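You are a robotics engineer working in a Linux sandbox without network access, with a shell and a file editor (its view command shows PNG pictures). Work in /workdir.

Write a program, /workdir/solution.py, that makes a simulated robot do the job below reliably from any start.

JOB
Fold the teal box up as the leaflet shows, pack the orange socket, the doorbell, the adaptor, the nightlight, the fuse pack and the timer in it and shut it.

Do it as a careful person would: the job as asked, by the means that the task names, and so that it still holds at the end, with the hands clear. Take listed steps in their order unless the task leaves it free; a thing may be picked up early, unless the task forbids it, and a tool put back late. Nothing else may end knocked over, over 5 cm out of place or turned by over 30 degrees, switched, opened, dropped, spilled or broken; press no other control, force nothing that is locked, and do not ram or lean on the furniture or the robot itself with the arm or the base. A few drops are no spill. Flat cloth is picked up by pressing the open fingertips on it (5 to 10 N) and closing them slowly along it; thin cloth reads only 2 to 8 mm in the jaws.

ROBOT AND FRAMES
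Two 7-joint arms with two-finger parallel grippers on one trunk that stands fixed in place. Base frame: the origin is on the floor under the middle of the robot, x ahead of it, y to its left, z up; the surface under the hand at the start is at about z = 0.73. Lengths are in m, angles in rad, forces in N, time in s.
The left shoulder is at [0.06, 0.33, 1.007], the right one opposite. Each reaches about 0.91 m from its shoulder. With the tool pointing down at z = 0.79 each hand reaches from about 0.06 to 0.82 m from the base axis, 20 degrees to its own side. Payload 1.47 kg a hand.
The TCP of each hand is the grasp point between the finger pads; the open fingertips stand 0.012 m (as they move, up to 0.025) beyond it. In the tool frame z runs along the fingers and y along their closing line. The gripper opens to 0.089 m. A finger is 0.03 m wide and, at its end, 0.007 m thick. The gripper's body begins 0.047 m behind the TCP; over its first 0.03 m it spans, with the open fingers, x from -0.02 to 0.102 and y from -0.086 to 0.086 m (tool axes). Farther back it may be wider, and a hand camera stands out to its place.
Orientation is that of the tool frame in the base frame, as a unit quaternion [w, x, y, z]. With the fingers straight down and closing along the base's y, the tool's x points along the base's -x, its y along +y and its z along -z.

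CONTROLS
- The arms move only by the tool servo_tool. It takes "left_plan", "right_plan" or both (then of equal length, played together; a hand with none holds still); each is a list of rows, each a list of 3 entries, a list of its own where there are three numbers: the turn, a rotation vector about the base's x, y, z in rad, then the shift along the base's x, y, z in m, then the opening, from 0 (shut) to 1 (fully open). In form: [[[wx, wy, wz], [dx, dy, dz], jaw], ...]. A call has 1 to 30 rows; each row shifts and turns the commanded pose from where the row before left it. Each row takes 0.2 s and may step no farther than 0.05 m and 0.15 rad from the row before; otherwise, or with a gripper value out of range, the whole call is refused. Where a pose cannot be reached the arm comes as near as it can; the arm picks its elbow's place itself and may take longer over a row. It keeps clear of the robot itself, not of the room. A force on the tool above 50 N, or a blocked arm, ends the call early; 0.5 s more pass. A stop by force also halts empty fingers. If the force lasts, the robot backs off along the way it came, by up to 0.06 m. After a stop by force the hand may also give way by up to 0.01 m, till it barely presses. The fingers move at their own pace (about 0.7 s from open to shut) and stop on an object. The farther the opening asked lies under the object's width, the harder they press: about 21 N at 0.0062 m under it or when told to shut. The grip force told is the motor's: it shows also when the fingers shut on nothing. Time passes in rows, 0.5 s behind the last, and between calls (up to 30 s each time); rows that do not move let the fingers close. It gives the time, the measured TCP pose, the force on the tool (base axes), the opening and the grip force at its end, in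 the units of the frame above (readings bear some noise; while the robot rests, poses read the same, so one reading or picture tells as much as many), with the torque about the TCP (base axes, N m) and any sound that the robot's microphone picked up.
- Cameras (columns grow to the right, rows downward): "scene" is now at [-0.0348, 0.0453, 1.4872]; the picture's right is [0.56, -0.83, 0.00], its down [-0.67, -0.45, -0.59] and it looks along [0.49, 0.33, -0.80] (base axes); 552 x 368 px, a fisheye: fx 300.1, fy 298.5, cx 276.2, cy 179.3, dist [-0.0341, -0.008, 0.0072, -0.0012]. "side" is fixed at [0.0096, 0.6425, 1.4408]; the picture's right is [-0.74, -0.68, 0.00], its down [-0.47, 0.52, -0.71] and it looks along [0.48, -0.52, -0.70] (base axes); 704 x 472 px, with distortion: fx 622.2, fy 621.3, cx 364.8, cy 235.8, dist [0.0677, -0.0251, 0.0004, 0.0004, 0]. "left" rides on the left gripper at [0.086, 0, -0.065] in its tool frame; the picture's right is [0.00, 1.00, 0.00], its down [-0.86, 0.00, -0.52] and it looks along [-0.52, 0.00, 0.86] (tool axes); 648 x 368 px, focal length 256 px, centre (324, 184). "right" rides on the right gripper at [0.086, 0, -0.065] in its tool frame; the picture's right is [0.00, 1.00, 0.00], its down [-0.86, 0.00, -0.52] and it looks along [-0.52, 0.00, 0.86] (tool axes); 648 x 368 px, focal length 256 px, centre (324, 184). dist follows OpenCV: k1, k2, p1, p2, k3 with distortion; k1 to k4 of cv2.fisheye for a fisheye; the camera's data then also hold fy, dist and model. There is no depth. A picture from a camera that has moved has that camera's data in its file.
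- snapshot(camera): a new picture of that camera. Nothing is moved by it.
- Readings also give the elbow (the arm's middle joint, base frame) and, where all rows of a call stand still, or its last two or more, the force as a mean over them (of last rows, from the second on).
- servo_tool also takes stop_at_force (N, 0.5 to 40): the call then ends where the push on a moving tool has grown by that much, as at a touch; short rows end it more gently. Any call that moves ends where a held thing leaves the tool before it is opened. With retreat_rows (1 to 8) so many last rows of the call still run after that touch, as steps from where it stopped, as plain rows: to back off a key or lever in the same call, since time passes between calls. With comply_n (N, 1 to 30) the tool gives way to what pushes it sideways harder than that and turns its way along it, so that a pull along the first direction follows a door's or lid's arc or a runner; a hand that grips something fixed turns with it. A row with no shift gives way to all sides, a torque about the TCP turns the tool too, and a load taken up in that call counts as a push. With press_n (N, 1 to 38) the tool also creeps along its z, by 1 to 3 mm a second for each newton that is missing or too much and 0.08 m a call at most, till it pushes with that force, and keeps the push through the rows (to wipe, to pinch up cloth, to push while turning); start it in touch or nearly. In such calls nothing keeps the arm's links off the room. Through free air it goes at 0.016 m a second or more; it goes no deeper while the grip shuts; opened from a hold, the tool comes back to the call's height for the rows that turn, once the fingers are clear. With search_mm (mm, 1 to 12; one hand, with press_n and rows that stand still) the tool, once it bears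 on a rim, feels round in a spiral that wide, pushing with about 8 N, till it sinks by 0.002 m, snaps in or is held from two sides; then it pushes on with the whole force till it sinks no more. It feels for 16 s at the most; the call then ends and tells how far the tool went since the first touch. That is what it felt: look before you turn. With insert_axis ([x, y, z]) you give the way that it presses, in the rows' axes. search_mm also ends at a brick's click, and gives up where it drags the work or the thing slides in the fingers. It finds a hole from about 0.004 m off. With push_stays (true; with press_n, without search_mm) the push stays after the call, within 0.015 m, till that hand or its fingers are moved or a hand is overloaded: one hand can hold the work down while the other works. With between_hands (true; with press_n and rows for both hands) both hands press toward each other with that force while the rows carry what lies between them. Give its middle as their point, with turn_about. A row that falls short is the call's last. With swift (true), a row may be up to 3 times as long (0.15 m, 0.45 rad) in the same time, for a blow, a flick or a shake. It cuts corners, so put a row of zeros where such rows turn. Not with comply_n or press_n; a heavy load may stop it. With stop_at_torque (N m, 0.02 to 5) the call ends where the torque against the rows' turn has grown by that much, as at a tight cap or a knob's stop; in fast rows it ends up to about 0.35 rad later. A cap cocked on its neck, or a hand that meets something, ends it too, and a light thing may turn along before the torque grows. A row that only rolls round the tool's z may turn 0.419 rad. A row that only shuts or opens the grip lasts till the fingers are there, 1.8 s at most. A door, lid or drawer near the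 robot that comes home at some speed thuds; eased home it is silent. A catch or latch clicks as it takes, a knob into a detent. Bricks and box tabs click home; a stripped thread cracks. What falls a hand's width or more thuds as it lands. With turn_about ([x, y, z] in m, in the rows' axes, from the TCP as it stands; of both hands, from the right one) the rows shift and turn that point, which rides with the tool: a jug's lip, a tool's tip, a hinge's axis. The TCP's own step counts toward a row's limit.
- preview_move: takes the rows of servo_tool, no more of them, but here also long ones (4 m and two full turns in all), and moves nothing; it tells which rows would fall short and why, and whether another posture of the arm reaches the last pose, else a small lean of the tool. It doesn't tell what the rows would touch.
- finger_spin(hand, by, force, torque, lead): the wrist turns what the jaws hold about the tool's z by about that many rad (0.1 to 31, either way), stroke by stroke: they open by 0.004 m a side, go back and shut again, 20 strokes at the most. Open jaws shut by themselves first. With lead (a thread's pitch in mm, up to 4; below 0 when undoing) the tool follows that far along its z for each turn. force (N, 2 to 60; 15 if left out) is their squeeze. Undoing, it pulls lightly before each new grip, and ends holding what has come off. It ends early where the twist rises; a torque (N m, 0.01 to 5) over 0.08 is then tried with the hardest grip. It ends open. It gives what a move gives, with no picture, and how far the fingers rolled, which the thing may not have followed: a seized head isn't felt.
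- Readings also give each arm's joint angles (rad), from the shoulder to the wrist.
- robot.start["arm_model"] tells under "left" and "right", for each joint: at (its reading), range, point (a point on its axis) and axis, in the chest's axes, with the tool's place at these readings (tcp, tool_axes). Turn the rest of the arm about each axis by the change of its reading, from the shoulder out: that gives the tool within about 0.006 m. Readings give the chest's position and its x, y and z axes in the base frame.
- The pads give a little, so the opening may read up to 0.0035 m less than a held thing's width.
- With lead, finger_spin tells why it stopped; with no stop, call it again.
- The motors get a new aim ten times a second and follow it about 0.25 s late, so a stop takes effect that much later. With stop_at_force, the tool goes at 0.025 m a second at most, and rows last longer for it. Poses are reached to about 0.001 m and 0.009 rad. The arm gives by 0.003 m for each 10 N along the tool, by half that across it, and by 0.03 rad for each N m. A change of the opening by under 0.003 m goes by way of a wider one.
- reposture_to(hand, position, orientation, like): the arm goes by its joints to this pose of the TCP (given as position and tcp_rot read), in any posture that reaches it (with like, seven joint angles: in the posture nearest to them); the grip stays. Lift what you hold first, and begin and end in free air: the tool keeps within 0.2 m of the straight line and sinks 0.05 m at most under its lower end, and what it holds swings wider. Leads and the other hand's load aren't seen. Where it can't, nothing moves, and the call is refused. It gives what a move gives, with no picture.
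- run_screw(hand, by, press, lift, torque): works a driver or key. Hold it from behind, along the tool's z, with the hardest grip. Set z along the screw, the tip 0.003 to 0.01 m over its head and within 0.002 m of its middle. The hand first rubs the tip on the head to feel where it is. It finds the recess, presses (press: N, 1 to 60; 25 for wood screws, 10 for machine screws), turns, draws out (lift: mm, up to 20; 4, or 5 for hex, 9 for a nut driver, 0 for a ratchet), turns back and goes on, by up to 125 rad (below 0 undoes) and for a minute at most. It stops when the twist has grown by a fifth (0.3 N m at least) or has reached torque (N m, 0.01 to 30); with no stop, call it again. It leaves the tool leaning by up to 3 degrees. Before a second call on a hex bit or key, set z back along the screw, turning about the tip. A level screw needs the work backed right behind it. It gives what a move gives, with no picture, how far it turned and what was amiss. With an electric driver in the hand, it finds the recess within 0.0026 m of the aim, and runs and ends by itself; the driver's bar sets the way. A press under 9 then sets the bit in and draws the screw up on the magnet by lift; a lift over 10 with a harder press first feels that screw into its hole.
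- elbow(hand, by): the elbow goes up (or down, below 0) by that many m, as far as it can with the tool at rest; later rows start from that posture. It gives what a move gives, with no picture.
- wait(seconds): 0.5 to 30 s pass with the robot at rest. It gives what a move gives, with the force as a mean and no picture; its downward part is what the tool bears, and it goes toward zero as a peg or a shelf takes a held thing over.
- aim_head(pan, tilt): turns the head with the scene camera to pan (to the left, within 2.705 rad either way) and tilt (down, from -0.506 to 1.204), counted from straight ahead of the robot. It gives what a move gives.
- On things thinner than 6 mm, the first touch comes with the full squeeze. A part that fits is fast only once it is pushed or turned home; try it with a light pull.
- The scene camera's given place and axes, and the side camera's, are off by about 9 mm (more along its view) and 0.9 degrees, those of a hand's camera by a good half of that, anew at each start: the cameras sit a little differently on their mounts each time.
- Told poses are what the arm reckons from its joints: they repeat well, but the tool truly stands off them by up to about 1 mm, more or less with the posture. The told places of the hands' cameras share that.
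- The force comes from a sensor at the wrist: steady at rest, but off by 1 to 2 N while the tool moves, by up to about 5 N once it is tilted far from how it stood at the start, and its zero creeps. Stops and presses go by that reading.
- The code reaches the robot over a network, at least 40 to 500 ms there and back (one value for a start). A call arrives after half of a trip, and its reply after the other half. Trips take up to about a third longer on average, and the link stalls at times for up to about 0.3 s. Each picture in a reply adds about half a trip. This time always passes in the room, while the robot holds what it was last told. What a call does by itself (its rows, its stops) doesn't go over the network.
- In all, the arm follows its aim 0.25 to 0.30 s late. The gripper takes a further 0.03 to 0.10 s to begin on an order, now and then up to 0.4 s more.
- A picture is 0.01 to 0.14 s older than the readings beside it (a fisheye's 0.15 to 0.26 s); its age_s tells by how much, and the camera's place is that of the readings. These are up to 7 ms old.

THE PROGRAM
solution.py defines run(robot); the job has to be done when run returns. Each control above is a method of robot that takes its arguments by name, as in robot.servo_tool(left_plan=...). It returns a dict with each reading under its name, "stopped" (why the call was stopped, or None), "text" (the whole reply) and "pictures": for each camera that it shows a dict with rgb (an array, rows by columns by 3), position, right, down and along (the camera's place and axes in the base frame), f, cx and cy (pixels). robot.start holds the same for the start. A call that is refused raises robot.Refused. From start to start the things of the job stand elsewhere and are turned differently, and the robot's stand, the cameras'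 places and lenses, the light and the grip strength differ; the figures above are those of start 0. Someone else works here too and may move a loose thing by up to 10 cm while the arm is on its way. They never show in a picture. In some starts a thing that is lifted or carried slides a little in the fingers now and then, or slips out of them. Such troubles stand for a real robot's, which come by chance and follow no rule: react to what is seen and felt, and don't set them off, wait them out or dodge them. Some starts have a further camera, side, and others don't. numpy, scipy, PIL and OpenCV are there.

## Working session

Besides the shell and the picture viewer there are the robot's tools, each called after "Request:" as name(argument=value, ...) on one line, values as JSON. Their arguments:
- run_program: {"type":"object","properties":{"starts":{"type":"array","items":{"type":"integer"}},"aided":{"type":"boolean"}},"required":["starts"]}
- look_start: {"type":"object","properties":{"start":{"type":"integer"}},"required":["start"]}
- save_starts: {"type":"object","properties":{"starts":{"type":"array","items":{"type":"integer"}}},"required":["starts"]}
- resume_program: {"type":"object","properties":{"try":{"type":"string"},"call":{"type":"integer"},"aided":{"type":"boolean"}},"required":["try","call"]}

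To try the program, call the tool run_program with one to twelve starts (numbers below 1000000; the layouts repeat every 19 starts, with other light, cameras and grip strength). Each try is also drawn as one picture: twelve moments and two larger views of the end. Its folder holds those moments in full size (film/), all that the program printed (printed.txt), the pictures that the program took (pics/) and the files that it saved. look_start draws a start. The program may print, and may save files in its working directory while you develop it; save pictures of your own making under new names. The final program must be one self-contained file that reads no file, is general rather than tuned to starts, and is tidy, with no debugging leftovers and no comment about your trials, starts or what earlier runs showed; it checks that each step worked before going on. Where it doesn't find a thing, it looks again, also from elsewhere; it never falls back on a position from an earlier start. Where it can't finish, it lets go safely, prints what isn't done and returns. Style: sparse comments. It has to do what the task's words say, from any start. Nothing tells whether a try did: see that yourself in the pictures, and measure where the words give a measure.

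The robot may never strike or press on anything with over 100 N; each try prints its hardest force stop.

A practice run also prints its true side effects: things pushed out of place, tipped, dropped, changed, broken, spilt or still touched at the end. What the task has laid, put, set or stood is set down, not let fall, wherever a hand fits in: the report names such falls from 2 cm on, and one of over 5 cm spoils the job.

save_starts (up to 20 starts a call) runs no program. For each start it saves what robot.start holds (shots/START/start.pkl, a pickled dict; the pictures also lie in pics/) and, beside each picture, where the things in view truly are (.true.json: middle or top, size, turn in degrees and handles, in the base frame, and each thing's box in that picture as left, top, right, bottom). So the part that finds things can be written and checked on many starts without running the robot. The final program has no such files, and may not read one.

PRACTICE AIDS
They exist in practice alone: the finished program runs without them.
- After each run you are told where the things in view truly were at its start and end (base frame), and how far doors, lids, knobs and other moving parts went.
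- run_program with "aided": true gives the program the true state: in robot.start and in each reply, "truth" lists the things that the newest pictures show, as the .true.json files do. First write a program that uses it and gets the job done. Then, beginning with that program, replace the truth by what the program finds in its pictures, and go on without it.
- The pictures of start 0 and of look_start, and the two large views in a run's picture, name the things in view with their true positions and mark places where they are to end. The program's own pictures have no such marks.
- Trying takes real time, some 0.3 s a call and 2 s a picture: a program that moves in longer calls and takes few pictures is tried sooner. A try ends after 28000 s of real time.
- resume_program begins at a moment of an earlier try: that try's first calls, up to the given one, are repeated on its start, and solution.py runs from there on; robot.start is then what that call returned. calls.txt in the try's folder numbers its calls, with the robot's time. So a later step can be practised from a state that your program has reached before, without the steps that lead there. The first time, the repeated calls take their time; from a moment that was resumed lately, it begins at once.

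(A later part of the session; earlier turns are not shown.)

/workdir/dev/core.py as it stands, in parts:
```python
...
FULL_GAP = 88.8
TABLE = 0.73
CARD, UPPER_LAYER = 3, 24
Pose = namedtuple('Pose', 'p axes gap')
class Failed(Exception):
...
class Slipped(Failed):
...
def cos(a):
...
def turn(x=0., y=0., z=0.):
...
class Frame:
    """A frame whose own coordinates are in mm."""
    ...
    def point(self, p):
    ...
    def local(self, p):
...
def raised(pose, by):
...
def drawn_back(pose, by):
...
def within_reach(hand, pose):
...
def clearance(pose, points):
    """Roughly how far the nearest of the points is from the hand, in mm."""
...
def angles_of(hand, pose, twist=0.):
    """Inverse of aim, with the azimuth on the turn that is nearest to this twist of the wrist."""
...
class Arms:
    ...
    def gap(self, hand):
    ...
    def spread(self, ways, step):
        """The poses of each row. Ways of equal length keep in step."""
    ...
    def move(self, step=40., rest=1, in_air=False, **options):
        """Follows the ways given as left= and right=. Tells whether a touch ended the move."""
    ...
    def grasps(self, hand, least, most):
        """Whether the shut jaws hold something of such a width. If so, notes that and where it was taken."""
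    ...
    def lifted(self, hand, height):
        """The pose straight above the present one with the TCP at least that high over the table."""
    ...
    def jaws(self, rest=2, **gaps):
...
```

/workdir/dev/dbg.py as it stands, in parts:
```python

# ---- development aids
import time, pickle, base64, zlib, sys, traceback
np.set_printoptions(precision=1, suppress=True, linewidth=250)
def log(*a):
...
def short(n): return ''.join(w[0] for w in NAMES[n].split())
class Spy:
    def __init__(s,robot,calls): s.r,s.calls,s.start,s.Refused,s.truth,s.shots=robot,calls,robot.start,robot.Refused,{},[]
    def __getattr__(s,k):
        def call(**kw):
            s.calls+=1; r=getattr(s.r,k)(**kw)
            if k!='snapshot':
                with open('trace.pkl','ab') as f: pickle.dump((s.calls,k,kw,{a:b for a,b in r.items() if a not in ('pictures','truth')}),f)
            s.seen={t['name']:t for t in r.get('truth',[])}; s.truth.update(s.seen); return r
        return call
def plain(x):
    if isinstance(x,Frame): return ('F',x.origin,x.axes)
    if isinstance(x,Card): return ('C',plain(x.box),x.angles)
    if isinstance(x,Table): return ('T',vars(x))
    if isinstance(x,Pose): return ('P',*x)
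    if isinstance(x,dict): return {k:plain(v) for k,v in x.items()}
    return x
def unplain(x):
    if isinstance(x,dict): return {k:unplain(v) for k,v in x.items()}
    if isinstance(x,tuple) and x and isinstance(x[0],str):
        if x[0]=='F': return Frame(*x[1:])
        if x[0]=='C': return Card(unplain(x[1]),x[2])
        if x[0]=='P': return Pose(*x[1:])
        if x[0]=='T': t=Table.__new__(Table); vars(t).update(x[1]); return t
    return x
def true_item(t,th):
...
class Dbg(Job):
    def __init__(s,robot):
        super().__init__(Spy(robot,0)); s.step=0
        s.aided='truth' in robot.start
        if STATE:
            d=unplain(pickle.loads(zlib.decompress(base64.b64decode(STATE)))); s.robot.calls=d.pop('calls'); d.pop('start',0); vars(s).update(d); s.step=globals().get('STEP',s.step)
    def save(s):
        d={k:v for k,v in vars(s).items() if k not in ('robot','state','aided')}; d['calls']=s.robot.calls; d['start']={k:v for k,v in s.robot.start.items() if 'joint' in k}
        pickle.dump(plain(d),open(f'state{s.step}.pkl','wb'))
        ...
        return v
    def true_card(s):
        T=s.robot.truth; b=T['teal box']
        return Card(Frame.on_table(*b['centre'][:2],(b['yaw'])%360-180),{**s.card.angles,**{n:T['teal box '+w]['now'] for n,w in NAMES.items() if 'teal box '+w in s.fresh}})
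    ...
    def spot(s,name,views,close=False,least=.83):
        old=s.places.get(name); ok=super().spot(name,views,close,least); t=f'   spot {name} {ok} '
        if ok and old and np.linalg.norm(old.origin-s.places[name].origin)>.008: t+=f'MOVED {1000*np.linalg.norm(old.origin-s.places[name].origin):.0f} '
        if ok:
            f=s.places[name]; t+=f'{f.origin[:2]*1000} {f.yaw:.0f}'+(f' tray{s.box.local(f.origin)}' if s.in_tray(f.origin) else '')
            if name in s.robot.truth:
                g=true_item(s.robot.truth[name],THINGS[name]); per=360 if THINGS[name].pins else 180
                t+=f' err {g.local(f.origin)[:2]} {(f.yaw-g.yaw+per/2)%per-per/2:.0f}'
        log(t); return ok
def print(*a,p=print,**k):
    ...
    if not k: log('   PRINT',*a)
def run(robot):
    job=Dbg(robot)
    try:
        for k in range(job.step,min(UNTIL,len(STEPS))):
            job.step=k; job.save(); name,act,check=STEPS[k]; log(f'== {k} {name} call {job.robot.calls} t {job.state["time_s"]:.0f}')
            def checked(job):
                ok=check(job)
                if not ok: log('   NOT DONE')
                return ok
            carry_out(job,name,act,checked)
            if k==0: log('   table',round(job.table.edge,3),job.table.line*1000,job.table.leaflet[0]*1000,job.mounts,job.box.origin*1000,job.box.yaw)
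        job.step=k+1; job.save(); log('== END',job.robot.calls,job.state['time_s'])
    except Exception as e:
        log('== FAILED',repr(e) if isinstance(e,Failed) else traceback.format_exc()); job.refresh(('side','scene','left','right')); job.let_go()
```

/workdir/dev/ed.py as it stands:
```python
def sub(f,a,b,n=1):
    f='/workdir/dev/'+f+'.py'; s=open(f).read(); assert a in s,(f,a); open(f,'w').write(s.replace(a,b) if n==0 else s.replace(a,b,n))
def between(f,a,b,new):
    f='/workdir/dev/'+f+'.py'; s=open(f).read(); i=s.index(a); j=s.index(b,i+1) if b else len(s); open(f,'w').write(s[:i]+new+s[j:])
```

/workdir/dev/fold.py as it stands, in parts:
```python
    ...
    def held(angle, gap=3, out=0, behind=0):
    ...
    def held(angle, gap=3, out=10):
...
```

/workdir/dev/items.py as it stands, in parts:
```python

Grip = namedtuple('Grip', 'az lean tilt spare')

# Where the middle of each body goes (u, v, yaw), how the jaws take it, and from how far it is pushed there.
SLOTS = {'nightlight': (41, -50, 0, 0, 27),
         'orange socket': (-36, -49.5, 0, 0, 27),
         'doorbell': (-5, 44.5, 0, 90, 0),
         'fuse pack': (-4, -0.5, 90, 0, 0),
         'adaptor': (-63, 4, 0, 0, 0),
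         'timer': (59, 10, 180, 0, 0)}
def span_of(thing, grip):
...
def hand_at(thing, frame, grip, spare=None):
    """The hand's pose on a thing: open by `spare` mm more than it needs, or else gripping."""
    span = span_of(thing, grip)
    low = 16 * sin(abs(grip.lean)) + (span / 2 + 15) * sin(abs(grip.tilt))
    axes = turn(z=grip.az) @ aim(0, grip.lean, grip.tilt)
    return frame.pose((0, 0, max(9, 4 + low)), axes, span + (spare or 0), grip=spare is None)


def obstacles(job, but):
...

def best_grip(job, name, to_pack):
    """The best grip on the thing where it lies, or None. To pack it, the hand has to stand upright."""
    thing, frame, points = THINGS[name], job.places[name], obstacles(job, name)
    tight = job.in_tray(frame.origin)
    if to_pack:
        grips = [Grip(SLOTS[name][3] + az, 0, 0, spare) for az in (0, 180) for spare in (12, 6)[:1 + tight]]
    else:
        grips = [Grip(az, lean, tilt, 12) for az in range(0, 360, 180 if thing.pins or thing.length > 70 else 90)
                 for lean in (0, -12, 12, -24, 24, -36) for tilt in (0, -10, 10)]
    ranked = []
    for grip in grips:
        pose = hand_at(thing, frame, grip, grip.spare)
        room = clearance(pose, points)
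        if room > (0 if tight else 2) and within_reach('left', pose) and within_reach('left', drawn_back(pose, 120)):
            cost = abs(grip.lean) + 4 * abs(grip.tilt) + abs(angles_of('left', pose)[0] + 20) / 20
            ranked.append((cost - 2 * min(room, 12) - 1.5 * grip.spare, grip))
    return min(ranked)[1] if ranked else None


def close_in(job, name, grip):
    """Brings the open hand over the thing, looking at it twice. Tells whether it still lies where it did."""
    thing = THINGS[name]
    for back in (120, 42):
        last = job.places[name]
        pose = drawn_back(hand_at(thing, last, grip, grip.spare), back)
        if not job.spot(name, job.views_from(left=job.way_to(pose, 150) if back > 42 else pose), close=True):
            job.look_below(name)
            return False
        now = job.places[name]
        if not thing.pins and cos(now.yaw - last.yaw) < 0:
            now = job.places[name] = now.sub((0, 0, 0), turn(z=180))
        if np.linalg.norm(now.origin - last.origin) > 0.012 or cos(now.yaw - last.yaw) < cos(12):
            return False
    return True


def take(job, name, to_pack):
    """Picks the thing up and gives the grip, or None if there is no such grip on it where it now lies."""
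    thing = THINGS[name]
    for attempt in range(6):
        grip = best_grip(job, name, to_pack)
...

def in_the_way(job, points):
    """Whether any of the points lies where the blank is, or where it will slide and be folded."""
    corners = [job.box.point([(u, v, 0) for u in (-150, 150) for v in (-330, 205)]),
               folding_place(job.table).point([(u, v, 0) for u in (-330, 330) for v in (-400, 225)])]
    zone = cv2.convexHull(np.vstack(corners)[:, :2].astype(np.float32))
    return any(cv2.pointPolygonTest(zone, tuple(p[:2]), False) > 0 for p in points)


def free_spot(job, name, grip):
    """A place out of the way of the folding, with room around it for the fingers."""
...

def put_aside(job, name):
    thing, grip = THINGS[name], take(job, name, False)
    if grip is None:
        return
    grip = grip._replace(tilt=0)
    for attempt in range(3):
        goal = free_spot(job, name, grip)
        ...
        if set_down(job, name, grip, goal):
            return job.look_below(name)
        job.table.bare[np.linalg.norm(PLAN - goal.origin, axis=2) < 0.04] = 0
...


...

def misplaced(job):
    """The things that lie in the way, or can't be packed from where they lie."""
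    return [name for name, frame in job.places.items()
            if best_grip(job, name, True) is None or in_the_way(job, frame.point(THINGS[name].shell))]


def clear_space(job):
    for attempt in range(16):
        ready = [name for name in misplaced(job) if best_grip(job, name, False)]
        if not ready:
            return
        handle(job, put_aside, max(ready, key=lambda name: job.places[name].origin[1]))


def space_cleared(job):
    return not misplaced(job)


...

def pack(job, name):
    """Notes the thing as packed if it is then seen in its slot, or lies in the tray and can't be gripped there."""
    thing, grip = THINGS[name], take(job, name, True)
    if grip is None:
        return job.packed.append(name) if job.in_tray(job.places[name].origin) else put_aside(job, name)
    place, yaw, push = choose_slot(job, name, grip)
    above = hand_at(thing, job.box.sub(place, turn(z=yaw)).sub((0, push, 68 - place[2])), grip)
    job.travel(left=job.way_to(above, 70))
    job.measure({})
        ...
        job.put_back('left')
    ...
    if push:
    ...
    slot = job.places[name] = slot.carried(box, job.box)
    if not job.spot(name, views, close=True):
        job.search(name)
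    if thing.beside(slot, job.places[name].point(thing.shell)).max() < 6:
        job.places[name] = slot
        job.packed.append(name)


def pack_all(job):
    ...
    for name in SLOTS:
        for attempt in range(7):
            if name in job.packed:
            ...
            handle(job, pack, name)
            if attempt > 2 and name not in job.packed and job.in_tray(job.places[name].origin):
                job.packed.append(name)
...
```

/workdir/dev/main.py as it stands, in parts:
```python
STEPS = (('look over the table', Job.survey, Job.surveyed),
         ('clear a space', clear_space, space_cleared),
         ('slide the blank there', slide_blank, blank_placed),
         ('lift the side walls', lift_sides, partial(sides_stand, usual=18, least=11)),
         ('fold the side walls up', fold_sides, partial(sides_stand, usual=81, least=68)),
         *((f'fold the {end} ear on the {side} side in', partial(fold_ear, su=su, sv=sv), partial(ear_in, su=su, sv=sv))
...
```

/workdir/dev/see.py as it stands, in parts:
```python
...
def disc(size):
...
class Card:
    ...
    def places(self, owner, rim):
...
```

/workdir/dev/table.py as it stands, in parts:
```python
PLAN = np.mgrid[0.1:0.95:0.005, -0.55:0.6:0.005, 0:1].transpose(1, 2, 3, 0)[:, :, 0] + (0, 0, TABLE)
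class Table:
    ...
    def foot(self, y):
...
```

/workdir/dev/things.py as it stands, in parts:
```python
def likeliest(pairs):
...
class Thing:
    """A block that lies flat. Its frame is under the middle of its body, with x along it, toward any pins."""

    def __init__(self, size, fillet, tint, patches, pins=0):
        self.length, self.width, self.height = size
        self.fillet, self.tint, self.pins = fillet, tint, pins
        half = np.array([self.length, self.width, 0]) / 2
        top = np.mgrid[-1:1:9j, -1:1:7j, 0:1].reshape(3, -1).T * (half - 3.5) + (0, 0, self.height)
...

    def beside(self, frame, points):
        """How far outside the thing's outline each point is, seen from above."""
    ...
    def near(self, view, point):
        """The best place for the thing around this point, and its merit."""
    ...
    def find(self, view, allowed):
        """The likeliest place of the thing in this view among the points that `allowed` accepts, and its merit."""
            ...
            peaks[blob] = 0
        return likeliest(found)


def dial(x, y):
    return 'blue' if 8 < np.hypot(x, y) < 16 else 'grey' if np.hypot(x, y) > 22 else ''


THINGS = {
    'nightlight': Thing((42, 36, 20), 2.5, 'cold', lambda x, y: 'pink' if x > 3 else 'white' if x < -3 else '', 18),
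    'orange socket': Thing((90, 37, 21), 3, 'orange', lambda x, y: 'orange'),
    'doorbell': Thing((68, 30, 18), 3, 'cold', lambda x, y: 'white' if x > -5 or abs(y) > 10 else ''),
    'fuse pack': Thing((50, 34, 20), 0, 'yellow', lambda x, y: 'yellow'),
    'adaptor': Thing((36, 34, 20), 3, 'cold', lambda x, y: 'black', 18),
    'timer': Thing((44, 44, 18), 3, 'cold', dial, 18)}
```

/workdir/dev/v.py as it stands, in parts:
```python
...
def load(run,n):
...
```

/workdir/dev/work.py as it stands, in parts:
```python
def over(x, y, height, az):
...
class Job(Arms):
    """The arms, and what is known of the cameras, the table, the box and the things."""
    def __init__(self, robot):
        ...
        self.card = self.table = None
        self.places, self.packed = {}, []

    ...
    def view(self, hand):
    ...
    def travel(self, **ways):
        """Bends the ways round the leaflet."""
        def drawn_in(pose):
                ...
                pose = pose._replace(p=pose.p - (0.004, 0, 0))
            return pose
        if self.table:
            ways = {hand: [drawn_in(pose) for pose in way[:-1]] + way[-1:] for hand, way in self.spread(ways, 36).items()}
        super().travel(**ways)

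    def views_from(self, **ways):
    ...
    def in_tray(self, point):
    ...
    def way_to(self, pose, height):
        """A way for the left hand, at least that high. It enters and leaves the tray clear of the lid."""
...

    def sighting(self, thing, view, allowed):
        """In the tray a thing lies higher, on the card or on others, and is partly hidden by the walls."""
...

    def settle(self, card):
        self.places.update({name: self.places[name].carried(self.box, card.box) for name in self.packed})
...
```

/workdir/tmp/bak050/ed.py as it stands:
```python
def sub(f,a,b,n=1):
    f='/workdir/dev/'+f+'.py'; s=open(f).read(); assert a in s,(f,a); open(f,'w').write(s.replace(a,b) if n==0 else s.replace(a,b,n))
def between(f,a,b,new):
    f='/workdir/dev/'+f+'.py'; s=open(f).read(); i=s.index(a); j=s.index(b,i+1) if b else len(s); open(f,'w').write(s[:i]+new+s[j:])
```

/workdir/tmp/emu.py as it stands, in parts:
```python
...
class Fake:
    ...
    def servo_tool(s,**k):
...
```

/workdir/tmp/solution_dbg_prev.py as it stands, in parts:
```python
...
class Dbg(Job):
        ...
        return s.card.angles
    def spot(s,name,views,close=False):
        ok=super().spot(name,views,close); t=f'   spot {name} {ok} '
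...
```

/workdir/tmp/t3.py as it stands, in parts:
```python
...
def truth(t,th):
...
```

View /workdir/tmp/a.png

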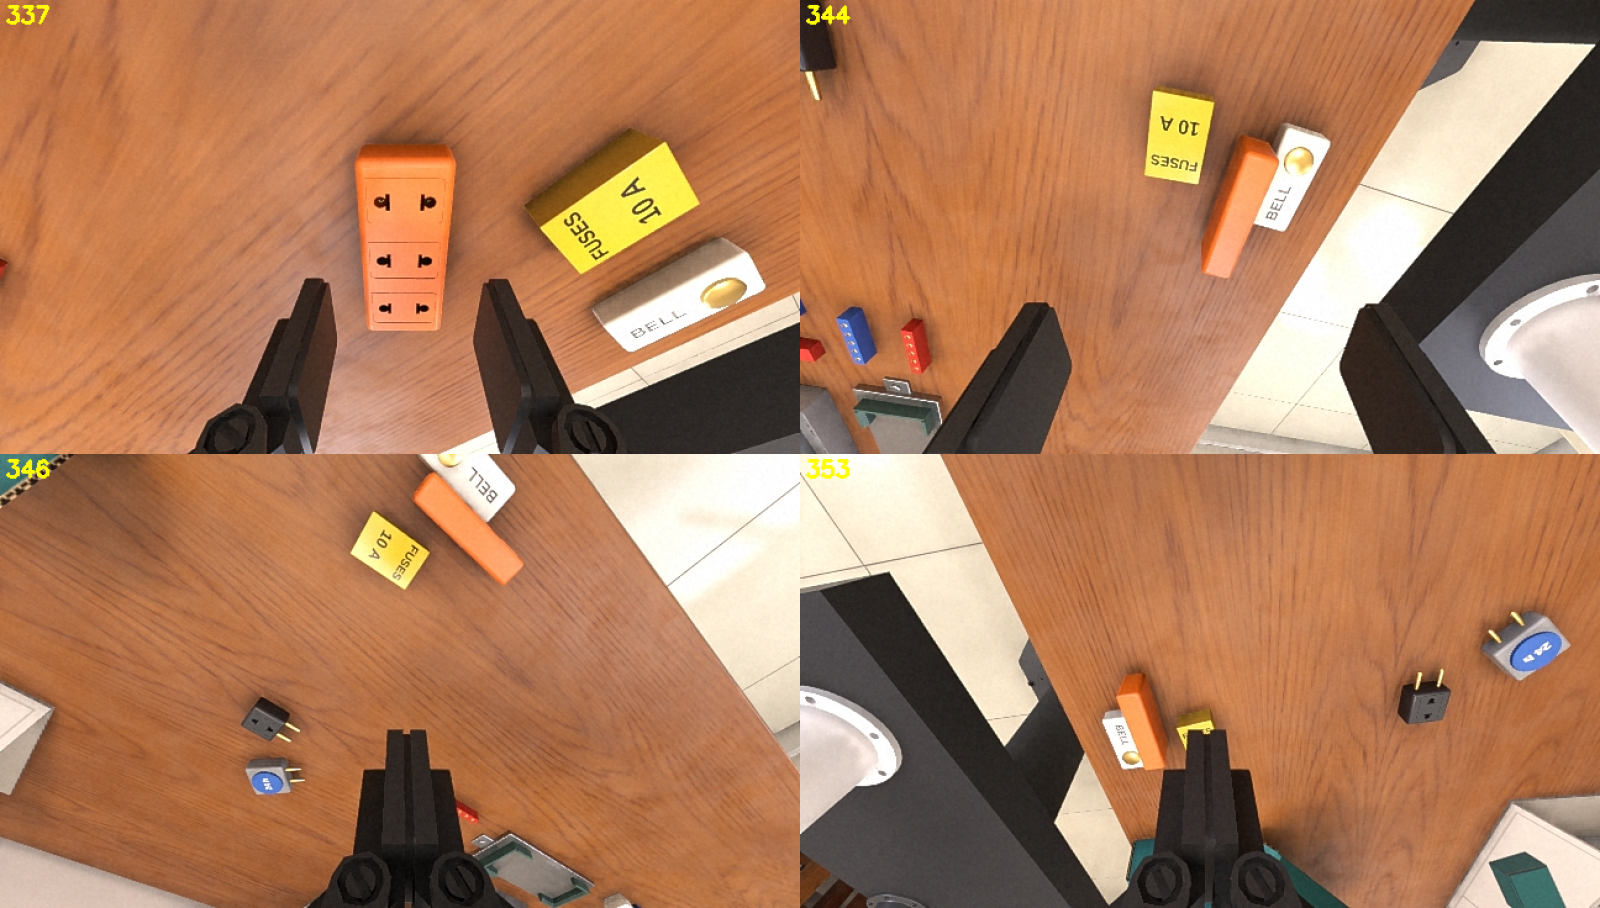

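```bash
cd /workdir; mkdir -p tmp/bak056; cp dev/*.py tmp/bak056/; python3 - <<'EOF'
exec(open('dev/ed.py').read())
# things
sub('things',"""    def __init__(self, size, fillet, tint, patches, pins=0):
        self.length, self.width, self.height = size
        self.fillet, self.tint, self.pins = fillet, tint, pins
""","""    def __init__(self, size, fillet, tint, patches=None, pins=0, flat=True):
        self.length, self.width, self.height = self.size = size
        self.fillet, self.tint, self.pins, self.flat = fillet, tint, pins, flat
        patches = patches or (lambda x, y: tint)
""")
sub('things',"""    def beside(self, frame, points):""","""    def face_down(self):
        return Thing(self.size, self.fillet, self.tint, None, self.pins)

    def toppled(self, length, width):
        \"\"\"A rough block for the thing when it stands on its side or leans on something.\"\"\"
        return Thing((length, width, 38), 0, self.tint, flat=False)

    def beside(self, frame, points):""")
sub('things',"""        return likeliest(found)
""","""        return likeliest(found)

    def blot(self, view, point, allowed):
        \"\"\"The toppled block and its frame for the patch of the thing's tint nearest to this point, if there is one.\"\"\"
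        grid = Frame(point, np.eye(3)).point(np.mgrid[-130:131:2, -130:131:2, 22:23].transpose(1, 2, 3, 0)[:, :, 0])
        vote = view.vote(self.tint, grid)
        mask = cv2.morphologyEx(((vote > 0) & allowed(grid)).astype(np.uint8), cv2.MORPH_OPEN, disc(5))
        count, labels = cv2.connectedComponents(mask)
        cut_off = labels[cv2.dilate((vote == 0).astype(np.uint8), disc(5)) > 0]
        ranked = [(-99, None)]
        for label in set(range(1, count)) - set(cut_off):
            spots = grid[labels == label][:, :2] * 1000
            middle, sides, yaw = cv2.minAreaRect(spots.astype(np.float32))
            if 70 < len(spots) and max(sides) < 1.3 * np.linalg.norm(self.size) and min(sides) < 70:
                frame = Frame((*np.divide(middle, 1000), point[2]), turn(z=yaw + 90 * (sides[1] > sides[0])))
                merit = min(len(spots), 250) / 5 - np.linalg.norm(middle - point[:2] * 1000)
                ranked.append((merit, (self.toppled(max(sides), min(sides)), frame)))
        return likeliest(ranked)[1]
""")
sub('things',"3, 'orange', lambda x, y: 'orange')","3, 'orange')")
sub('things',"0, 'yellow', lambda x, y: 'yellow')","0, 'yellow')")
# work
sub('work',"self.places, self.packed = {}, []","self.things, self.places, self.fallen, self.packed = dict(THINGS), {}, set(), []")
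sub('work',"""            ways = {hand: [drawn_in(pose) for pose in way[:-1]] + way[-1:] for hand, way in self.spread(ways, 36).items()}
""","""            ways = {hand: [drawn_in(pose) for pose in way[:-1]] + way[-1:]
                    for hand, way in self.spread(ways, 22 if hand_full else 36).items()}
""")
sub('work',"""            return pose
        if self.table:""","""            return pose
        hand_full = any(hand in self.held for hand in ways)
        if self.table:""")
between('work',"    def sighting(","    def settle(",'''    def sighting(self, thing, view, allowed, fallen):
        """A thing may lie on the card or on others; in the tray it is partly hidden by the walls."""
        merit, frame = thing.find(view, allowed)
        inside = frame and self.in_tray(frame.origin)
        if not (inside or frame and fallen):
            return merit, frame
        back = view.eye.origin - frame.point((0, 0, thing.height))
        levels = [thing.near(view, frame.origin + back / back[2] * level / 1000) for level in (CARD * inside, UPPER_LAYER)]
        return likeliest((merit + 0.15 * inside - doubt, frame) for (merit, frame), doubt in zip(levels, (0, 0.08)))

    def on_table(self, points):
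        x, y = points[..., 0], points[..., 1]
        return (x > self.table.edge - 0.03) & ((x < self.table.foot(y)) | (y > self.table.leaflet[0, 1] - 0.05))

    def unclaimed(self, name, view, points):
        """Whether no other thing of the same tint shows at these points."""
        eye, free = view.eye.origin, np.ones(points.shape[:-1], bool)
        for other, frame in self.places.items():
            thing = self.things[other]
            for z in (0, 0.5, 1) if other != name and thing.tint == THINGS[name].tint else ():
                level = frame.origin[2] + z * thing.height / 1000
                met = eye + (points - eye) * (level - eye[2]) / (points[..., 2:] - eye[2])
                free &= thing.beside(frame, met.reshape(-1, 3)).reshape(free.shape) > 2
        return free

    def spot(self, name, views, close=False):
        """Looks for the thing in these views, if `close` only around its last place, and notes where it is."""
        def allowed(points):
            return self.on_table(points) & (not close or np.linalg.norm(points - last.origin, axis=-1) < 0.15)

        def alone(view, points):
            return allowed(points) & self.unclaimed(name, view, points)
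        last, fallen, thing = self.places.get(name), name in self.fallen, THINGS[name]
        found = [(*self.sighting(thing, view, allowed, fallen), thing) for view in views]
        if fallen and close and likeliest(found)[0] < 0.83:
            thing = thing.face_down()
            found += [(*self.sighting(thing, view, partial(alone, view), fallen), thing) for view in views]
        merit, frame, thing = likeliest(found)
        if merit > 0.6 and last and self.things[name].flat and np.linalg.norm(frame.origin - last.origin) < 0.008:
            merit += 0.2 * (abs(cos(frame.yaw - last.yaw)) > cos(8))
        if merit < 0.83:
            blot = fallen and close and thing.blot(views[0], last.origin, partial(alone, views[0]))
            if not blot:
                return False
            thing, frame = blot
        self.things[name], self.places[name] = thing, frame
        return True

    def search(self, name):
        for x, y, height, az in ((0.45, 0.3, 220, -140), (0.45, 0.1, 250, -170), (0.5, 0.3, 250, 0), (0.45, 0.4, 200, 80),
                                 (0.42, 0.1, 250, -90), (0.6, 0.35, 320, 0), (0.56, 0.1, 320, -60), (0.38, 0.05, 220, 80)):
            if self.spot(name, self.views_from(left=[self.lifted('left', height), over(x, y, height, az)])):
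                return
        raise Failed(f'the {name} was not found')

    def look_below(self, name):
        """Finds a thing that has just left the left hand. If it fell, it may have pushed others."""
        x, y, _ = self.at['left'].p
        self.places[name] = Frame.on_table(x, y, self.places[name].yaw)
        self.move(left=drawn_back(self.at['left'], 25), step=15, rest=0)
        az = angles_of('left', self.at['left'])[0]
        for turned in (0, -70 * np.sign(az), -140 * np.sign(az)):
            views = self.views_from(left=[self.lifted('left', 100), over(x, y, 150, az + turned)._replace(gap=FULL_GAP)])
            for other in set(self.places) - self.fallen if name in self.fallen else ():
                if np.linalg.norm(self.places[other].origin - self.places[name].origin) < 0.12:
                    self.spot(other, views, close=True)
            if self.spot(name, views, close=True):
                return
        self.search(name)

''')
EOF
grep -n "THINGS" dev/items.py dev/fold.py dev/work.py
```

```text
dev/items.py:27:    things = [frame.point(THINGS[name].shell) for name, frame in job.places.items() if name != but]
dev/items.py:35:    thing, frame, points = THINGS[name], job.places[name], obstacles(job, name)
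dev/items.py:54:    thing = THINGS[name]
dev/items.py:71:    thing = THINGS[name]
dev/items.py:91:    thing = THINGS[name]
dev/items.py:113:    thing, points, start = THINGS[name], obstacles(job, name), job.places[name].origin
dev/items.py:138:    thing, grip = THINGS[name], take(job, name, False)
dev/items.py:161:            if best_grip(job, name, True) is None or in_the_way(job, frame.point(THINGS[name].shell))]
dev/items.py:184:        borne = np.any([THINGS[other].beside(job.places[other], feet) < 0 for other in job.packed], 0).all()
dev/items.py:188:    thing, (u, v, yaw, _, push) = THINGS[name], SLOTS[name]
dev/items.py:193:    lying = np.vstack([job.places[other].point(np.vstack([THINGS[other].top, THINGS[other].shell])) for other in job.packed])
dev/items.py:212:    thing, axes = THINGS[name], job.at['left'].axes
dev/items.py:223:    thing, grip = THINGS[name], take(job, name, True)
dev/fold.py:337:    return len(job.packed) == len(THINGS)
dev/work.py:14:        self.things, self.places, self.fallen, self.packed = dict(THINGS), {}, set(), []
dev/work.py:58:        for name in THINGS:
dev/work.py:63:        return len(self.places) == len(THINGS)
dev/work.py:98:            for z in (0, 0.5, 1) if other != name and thing.tint == THINGS[name].tint else ():
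dev/work.py:111:        last, fallen, thing = self.places.get(name), name in self.fallen, THINGS[name]
```

```bash
cd /workdir; python3 - <<'EOF'
exec(open('dev/ed.py').read())
between('work',"    def look_below(","    def settle(",'''    def look_again(self, name):
        """Looks down on the thing's last place from several sides, and then everywhere."""
        x, y, _ = self.places[name].origin
        self.move(left=self.lifted('left', 100), step=15, rest=0)
        az = angles_of('left', self.at['left'])[0]
        for turned in (0, 70, 140)[:1 + 2 * (name in self.fallen)]:
            pose = over(x, y, 150, az - np.copysign(turned, az + 20))._replace(gap=FULL_GAP)
            if within_reach('left', pose) and self.spot(name, self.views_from(left=pose), close=True):
                return
        self.search(name)

''')
between('items',"Grip = namedtuple","# Where the middle","""Grip = namedtuple('Grip', 'az lean tilt spare rise', defaults=(0,))

""")
sub('items',"""    return frame.pose((0, 0, max(9, 4 + low)), axes""","""    return frame.pose((0, 0, max(9, 4 + low) + grip.rise), axes""")
sub('items',"frame.point(THINGS[name].shell) for name, frame in job.places.items() if name != but","frame.point(job.things[name].shell) for name, frame in job.places.items() if name != but")
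between('items',"def best_grip(","def in_the_way(",'''def best_grip(job, name, to_pack):
    """The best grip on the thing where it lies, or None. To pack it, it has to lie flat and the hand to stand upright."""
    thing, frame, points = job.things[name], job.places[name], obstacles(job, name)
    tight = job.in_tray(frame.origin)
    spares = (12, 6) if tight or name in job.fallen else (12,)
    if to_pack:
        grips = [Grip(SLOTS[name][3] + az, 0, 0, spare) for az in (0, 180) for spare in spares if thing.flat]
    elif thing.flat:
        grips = [Grip(az, lean, tilt, spare) for az in range(0, 360, 180 if thing.pins or thing.length > 70 else 90)
                 for lean in (0, -12, 12, -24, 24, -36) for tilt in (0, -10, 10) for spare in spares]
    else:
        grips = [Grip(az, lean, tilt, spare, rise) for az in range(0, 360, 180 if thing.length > 70 else 90)
                 for lean in (0, -15, 15) for tilt in (0, -10, 10) for spare in (18, 8) for rise in (0, 16)]
    ranked = []
    for grip in grips:
        pose = hand_at(thing, frame, grip, grip.spare)
        room = clearance(pose, points)
        if room > (0 if tight else 2) and within_reach('left', pose) and within_reach('left', drawn_back(pose, 120)):
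            cost = abs(grip.lean) + 4 * abs(grip.tilt) + abs(angles_of('left', pose)[0] + 20) / 20 + 2 * grip.rise
            cost += 0 if thing.flat else span_of(thing, grip)
            ranked.append((cost - 2 * min(room, 12) - 1.5 * grip.spare, grip))
    return min(ranked)[1] if ranked else None


def close_in(job, name, grip):
    """Brings the open hand over the thing, looking at it on the way. Tells whether it still lies as it did."""
    flat = job.things[name].flat
    for back in (120, 42)[:1 + flat]:
        last = job.places[name]
        pose = drawn_back(hand_at(job.things[name], last, grip, grip.spare), back)
        way = job.way_to(pose if flat else pose._replace(gap=FULL_GAP), 150) if back > 42 else pose
        if not job.spot(name, job.views_from(left=way), close=True):
            job.look_again(name)
            return False
        thing, now = job.things[name], job.places[name]
        if not thing.pins and cos(now.yaw - last.yaw) < 0:
            now = job.places[name] = now.sub((0, 0, 0), turn(z=180))
        if thing.flat != flat or np.linalg.norm(now.origin - last.origin) > 0.012 or cos(now.yaw - last.yaw) < cos(12):
            return False
    return True


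def grasp(job, name, grip):
    """Lowers the hand and shuts it. A fallen thing is taken as it comes, and may prove not to lie flat."""
    thing, frame, fallen = job.things[name], job.places[name], name in job.fallen
    pose, span = hand_at(thing, frame, grip, grip.spare), span_of(thing, grip)
    job.move(left=[drawn_back(pose, back) for back in ((25,) if thing.flat else (100, 50))], step=15, rest=0)
    touched = job.move(left=pose, stop_at_force=5)
    if fallen or not touched:
        job.move(left=raised(job.at['left'], 4)._replace(gap=0.) if touched else hand_at(thing, frame, grip), rest=3)
        fits = not touched and span - 5.5 < job.gap('left') < span + 3.5
        if (fits or fallen) and job.grasps('left', 14, FULL_GAP):
            if not (fits and thing.flat):
                sides = thing.length, job.gap('left')
                job.things[name] = thing.toppled(*(sides[::-1] if grip.az % 180 else sides))
            return True
        job.jaws(left=pose.gap)
    job.move(left=drawn_back(pose, 45), step=15)
    return False


def take(job, name, to_pack):
    """Picks the thing up and gives the grip, or None if no such grip takes it from where it lies."""
    for attempt in range(6):
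        grip = best_grip(job, name, to_pack)
        if grip is None:
            return None
        if (close_in(job, name, grip) or attempt > 2 and not job.things[name].flat) and grasp(job, name, grip):
            return grip


def set_down(job, name, grip, frame):
    """Lowers the held thing till it touches and lets go, unless it has met something well above its place."""
    thing = job.things[name]
    pose = hand_at(thing, frame, grip)
    job.move(left=raised(pose, 28), step=15, rest=0)
    job.move(left=raised(pose, -4), stop_at_force=4)
    if job.at['left'].p[2] > pose.p[2] + 0.013 and thing.flat:
        return False
    job.jaws(left=span_of(thing, grip) + 4)
    job.move(left=drawn_back(job.at['left'], 28), step=15, rest=0)
    job.places[name] = frame
    return True


''')
sub('items',"thing, points, start = THINGS[name], obstacles","thing, points, start = job.things[name], obstacles")
between('items',"def put_aside(","def misplaced(",'''def put_aside(job, name, grip=None):
    """Sets the thing down on a free spot; a toppled one on the slant, so that it sinks onto a broad face."""
    grip = grip or take(job, name, False)
    if grip is None:
        return
    thing, height = job.things[name], (job.at['left'].p[2] - TABLE) * 1000
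    grip = grip._replace(tilt=0) if thing.flat else Grip(grip.az, 0, 45, 12)
    for attempt in range(3):
        goal = free_spot(job, name, grip)
        job.travel(left=job.way_to(raised(hand_at(thing, goal, grip), 35 if thing.flat else 55),
                                   height + (75 if job.in_tray(job.at['left'].p) else 38)))
        if set_down(job, name, grip, goal):
            return job.look_again(name)
        job.table.bare[np.linalg.norm(PLAN - goal.origin, axis=2) < 0.04] = 0
    raise Failed(f'the {name} could not be put aside')


def make_room(job, name):
    """Puts the thing aside or, if it is hemmed in, the nearest one that can be gripped."""
    ready = [other for other in job.places if other not in job.packed and best_grip(job, other, False)]
    if ready:
        handle(job, put_aside, min(ready, key=lambda n: np.linalg.norm(job.places[n].origin - job.places[name].origin)))


def handle(job, action, name):
    try:
        action(job, name)
    except Slipped:
        job.fallen.add(name)
        job.things[name] = THINGS[name]
        job.places[name] = Frame.on_table(*job.at['left'].p[:2], job.places[name].yaw)
        job.look_again(name)


''')
between('items',"def misplaced(","def space_cleared(",'''def misplaced(job):
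    """The things that lie in the way, or can't be packed from where they lie."""
    return [name for name, frame in job.places.items()
            if best_grip(job, name, True) is None or in_the_way(job, frame.point(job.things[name].shell))]


def clear_space(job):
    for attempt in range(16):
        names = misplaced(job)
        if not names:
            return
        make_room(job, max(names, key=lambda name: (bool(best_grip(job, name, False)), job.places[name].origin[1])))


''')
sub('items',"borne = np.any([THINGS[other].beside","borne = np.any([job.things[other].beside")
sub('items',"""    lying = np.vstack([job.places[other].point(np.vstack([THINGS[other].top, THINGS[other].shell])) for other in job.packed])""",
"""    lying = np.vstack([job.places[other].point(points) for other in job.packed
                       for points in (job.things[other].top, job.things[other].shell)])""")
between('items',"def pack(","    place, yaw, push = choose_slot",'''def pack(job, name):
    """Notes the thing as packed if it is then seen in its slot."""
    thing, grip = THINGS[name], take(job, name, True)
    if grip is None:
        return make_room(job, name) if best_grip(job, name, False) or not job.in_tray(job.places[name].origin) else None
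    if not job.things[name].flat:
        return put_aside(job, name, grip)
''')
sub('items',"return job.look_below(name)","return job.look_again(name)")
sub('items',"""    if not job.spot(name, views, close=True):
        job.search(name)
    if thing.beside(slot, job.places[name].point(thing.shell)).max() < 6:""","""    if not job.spot(name, views, close=True):
        job.fallen.add(name)
        job.look_again(name)
    if job.things[name].flat and thing.beside(slot, job.places[name].point(thing.shell)).max() < 6:""")
sub('items',"for attempt in range(7):","for attempt in range(9):")
sub('items',"if attempt > 2 and name not in job.packed","if attempt > 4 and name not in job.packed")
EOF
grep -n "look_below\|least" dev/items.py dev/work.py dev/dbg.py; sed -n '/^def free_spot/,/^def put_aside/p' dev/items.py
```

```text
dev/work.py:70:        """A way for the left hand, at least that high. It enters and leaves the tray clear of the lid."""
dev/dbg.py:105:    def spot(s,name,views,close=False,least=.83):
dev/dbg.py:106:        old=s.places.get(name); ok=super().spot(name,views,close,least); t=f'   spot {name} {ok} '
def free_spot(job, name, grip):
    """A place out of the way of the folding, with room around it for the fingers."""
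    thing, points, start = job.things[name], obstacles(job, name), job.places[name].origin
    points = points[points[:, 1] > 0.1]
    room = cv2.distanceTransform(job.table.bare, cv2.DIST_L2, 3) * 0.005
    x, y = PLAN[..., 0], PLAN[..., 1]
    usable = (y > 0.27) & (y < 0.46) & (x > max(0.3, job.table.edge + 0.05)) & (x < 0.72) & (room > 0.02)
    upright = Grip(SLOTS[name][3] + grip.az // 180 * 180, 0, 0, 12)
    ranked = [(-99, None)]
    for point in PLAN[::3, ::3][usable[::3, ::3]]:
        for az in (0, -45, -90, 45):
            frame = Frame(point, turn(z=az - grip.az))
            poses, shell = [hand_at(thing, frame, g, 12) for g in (grip, upright)], frame.point(thing.shell[::3])
            if not (within_reach('left', poses[0]) and np.linalg.norm(wrist_of('left', poses[1])) > 0.25):
                continue
            if in_the_way(job, shell - (0, 0.012, 0)):
                continue
            apart = np.linalg.norm(shell[:, None] - points[::2], axis=2).min() * 1000
            worth = min(apart - 8, 30, *(clearance(pose, points) + 10 for pose in poses))
            ranked.append((worth - 40 * np.linalg.norm(point - start) - 300 * max(0, point[1] - 0.42), frame))
    worth, frame = likeliest(ranked)
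    if worth < -5:
        raise Failed(f'there is no room to put the {name} aside')
    return frame


def put_aside(job, name, grip=None):
```

```bash
cd /workdir; python3 - <<'EOF'
exec(open('dev/ed.py').read())
sub('things',"np.mgrid[-130:131:2, -130:131:2, 22:23]","np.mgrid[-104:105:2, -104:105:2, 22:23]")
sub('things',"""        cut_off = labels[cv2.dilate((vote == 0).astype(np.uint8), disc(5)) > 0]
""","""        cut_off = labels[cv2.erode((vote != 0).astype(np.uint8), disc(5), borderValue=0) == 0]
""")
sub('items',"sides = thing.length, job.gap('left')\n                job.things[name] = thing.toppled(*(sides[::-1] if grip.az % 180 else sides))",
 "held = job.gap('left') + 3\n                job.things[name] = thing.toppled(*((held, thing.width) if grip.az % 180 else (thing.length, held)))")
sub('items',"Grip(grip.az, 0, 45, 12)","Grip(grip.az, 0, -45, 12)")
sub('items',"for az in (0, -45, -90, 45):","for az in (0, -45, -90, 45) if thing.flat else (0,):")
sub('dbg',"def spot(s,name,views,close=False,least=.83):","def spot(s,name,views,close=False):")
sub('dbg',"ok=super().spot(name,views,close,least); t=f'   spot {name} {ok} '","t0=time.process_time(); ok=super().spot(name,views,close); t=f'   spot {name} {ok} '; th=s.things[name]\n        if name in s.fallen: t+=f'fallen v{views[0].n} {time.process_time()-t0:.0f}s '+('up ' if th is THINGS[name] else 'down ' if th.flat else f'BLOT {th.length:.0f}x{th.width:.0f} ')")
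sub('dbg',"""t+=f' err {g.local(f.origin)[:2]} {(f.yaw-g.yaw+per/2)%per-per/2:.0f}'""","""t+=f' err {g.local(f.origin)[:2]} {(f.yaw-g.yaw+per/2)%per-per/2:.0f}'+(f' z{(f.origin[2]-TABLE)*1000+th.height/2:.0f}/{s.robot.truth[name]["centre"][2]*1000-730:.0f}' if name in s.fallen else '')""")
sub('dbg',"    if isinstance(x,Pose): return ('P',*x)\n","    if isinstance(x,Pose): return ('P',*x)\n    if isinstance(x,Thing): return ('G',vars(x))\n")
sub('dbg',"        if x[0]=='P': return Pose(*x[1:])\n","        if x[0]=='P': return Pose(*x[1:])\n        if x[0]=='G': t=Thing.__new__(Thing); vars(t).update(x[1]); return t\n")
sub('dbg',"""            s.calls+=1; r=getattr(s.r,k)(**kw)
""","""            if k=='servo_tool' and s.drop is not None and 'left_plan' in kw and 'right_plan' not in kw: return s.dropping(kw)
            s.calls+=1; r=getattr(s.r,k)(**kw)
""")
sub('dbg',"""class Spy:
""","""class Spy:
    drop=None
    def dropping(s,kw):
        rows=[list(r) for r in kw['left_plan']]; gone=np.cumsum([np.linalg.norm(r[1]) for r in rows]); left,s.drop=s.drop,None
        if rows[-1][2]>0: return s.servo_tool(**kw)
        if gone[-1]<left:
            r=s.servo_tool(**kw); s.drop=left-gone[-1]; return r
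        k=int(np.argmax(gone>=left)); rows=rows[:k+2]
        for r in rows[k:]: r[2]=min(1,(s.width+8)/88.8)
        s.servo_tool(left_plan=rows); r=dict(s.servo_tool(left_plan=[[[0,0,0],[0,0,0],0]]*3)); log('   FORCED DROP',s.calls)
        r['stopped']='held thing'; r['text']+=f'\\nstopped in row {len(rows)} the held thing left'; return r
""")
sub('dbg',"    def true_card(s):","""    def grasps(s,hand,least,most):
        ok=super().grasps(hand,least,most)
        if ok and s.gap(hand)>14 and s.rng.random()<DROPS*(1 if s.step>2 else .4) and s.drops<4:
            s.robot.width=s.gap(hand); s.robot.drop=s.rng.uniform(.04,.5 if s.step>2 else .25); s.drops+=1
        return ok
    def true_card(s):""")
sub('dbg',"        s.aided='truth' in robot.start\n","        s.aided='truth' in robot.start; s.drops=0; s.rng=np.random.default_rng(int(robot.start['pictures']['left']['rgb'].sum()) if robot.start.get('pictures',{}).get('left') else 0)\n")
sub('dbg',"('robot','state','aided')","('robot','state','aided','rng')")
sub('dbg',"def run(robot):\n","""def tumble(job):
    def drop(job,name):
        grip=take(job,name,True)
        if not grip: return
        other=job.rng.choice([n for n in THINGS if n!=name]); mode=job.rng.integers(3); f=job.places[other]; th=THINGS[name]
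        at=Frame.on_table(*(np.clip(f.origin[:2]+job.rng.normal(size=2)*.02,(.36,.2),(.6,.4))),job.rng.uniform(-30,30)-grip.az)
        pose=raised(hand_at(th,at,grip._replace(tilt=(0,-50,-65)[mode])),45)
        job.travel(left=[job.lifted('left',75),pose]); job.move(left=job.at['left']._replace(gap=span_of(th,grip)+20)) ; job.held.clear()
        job.jaws(left=0); log('   FORCED DROP',name,mode,job.robot.calls); raise Slipped()
    for name in job.rng.permutation(list(THINGS))[:4]:
        name=str(name); handle(job,drop,name); clear_space(job); log('   CLEARED',space_cleared(job))
if TEST_TUMBLE: STEPS=STEPS[:2]+(('tumble',tumble,lambda j:True),)
def run(robot):
""")
sub('dbg',"# ---- development aids\n","# ---- development aids\nTEST_TUMBLE=globals().get('TEST_TUMBLE',0)\n")
EOF
python3 - <<'EOF'
s=open('/workdir/dev/mk').read()
s=s.replace("src=''.join(","src=f\"TEST_TUMBLE={o.get('tumble',0)}\\nDROPS={o.get('drops',0)}\\n\"+''.join(")
open('/workdir/dev/mk','w').write(s)
EOF
dev/mk tumble=1; cat > tmp/t24.py <<'EOF'
exec(open("tmp/ov.py").read().split("\nif __name")[0])
import time
st=unplain(pickle.load(open('runs/056_start68/state14.pkl','rb')))
for n in (344,):
    j=Job.__new__(Job); vars(j).update(st); v=load('056_start68',n); j.places=unplain(v.d['places']); j.things=dict(THINGS); j.fallen={'orange socket'}
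    t=time.time(); name='orange socket'; print(j.spot(name,[v],True),time.time()-t, j.things[name].size,j.places[name].origin*1000,j.places[name].yaw)
    g=best_grip(j,name,False); print(g,best_grip(j,name,True)); f=free_spot(j,name,Grip(g.az,0,-45,12)); print(f.origin*1000,f.yaw)
EOF
python3 tmp/t24.py
```

```text
True 1.0694291591644287 (98.0, 24.0, 38) [376.  306.1 730. ] 89.99999999999999
Grip(az=180, lean=0, tilt=0, spare=18, rise=16) None
[505. 380. 730.] -180.0
```

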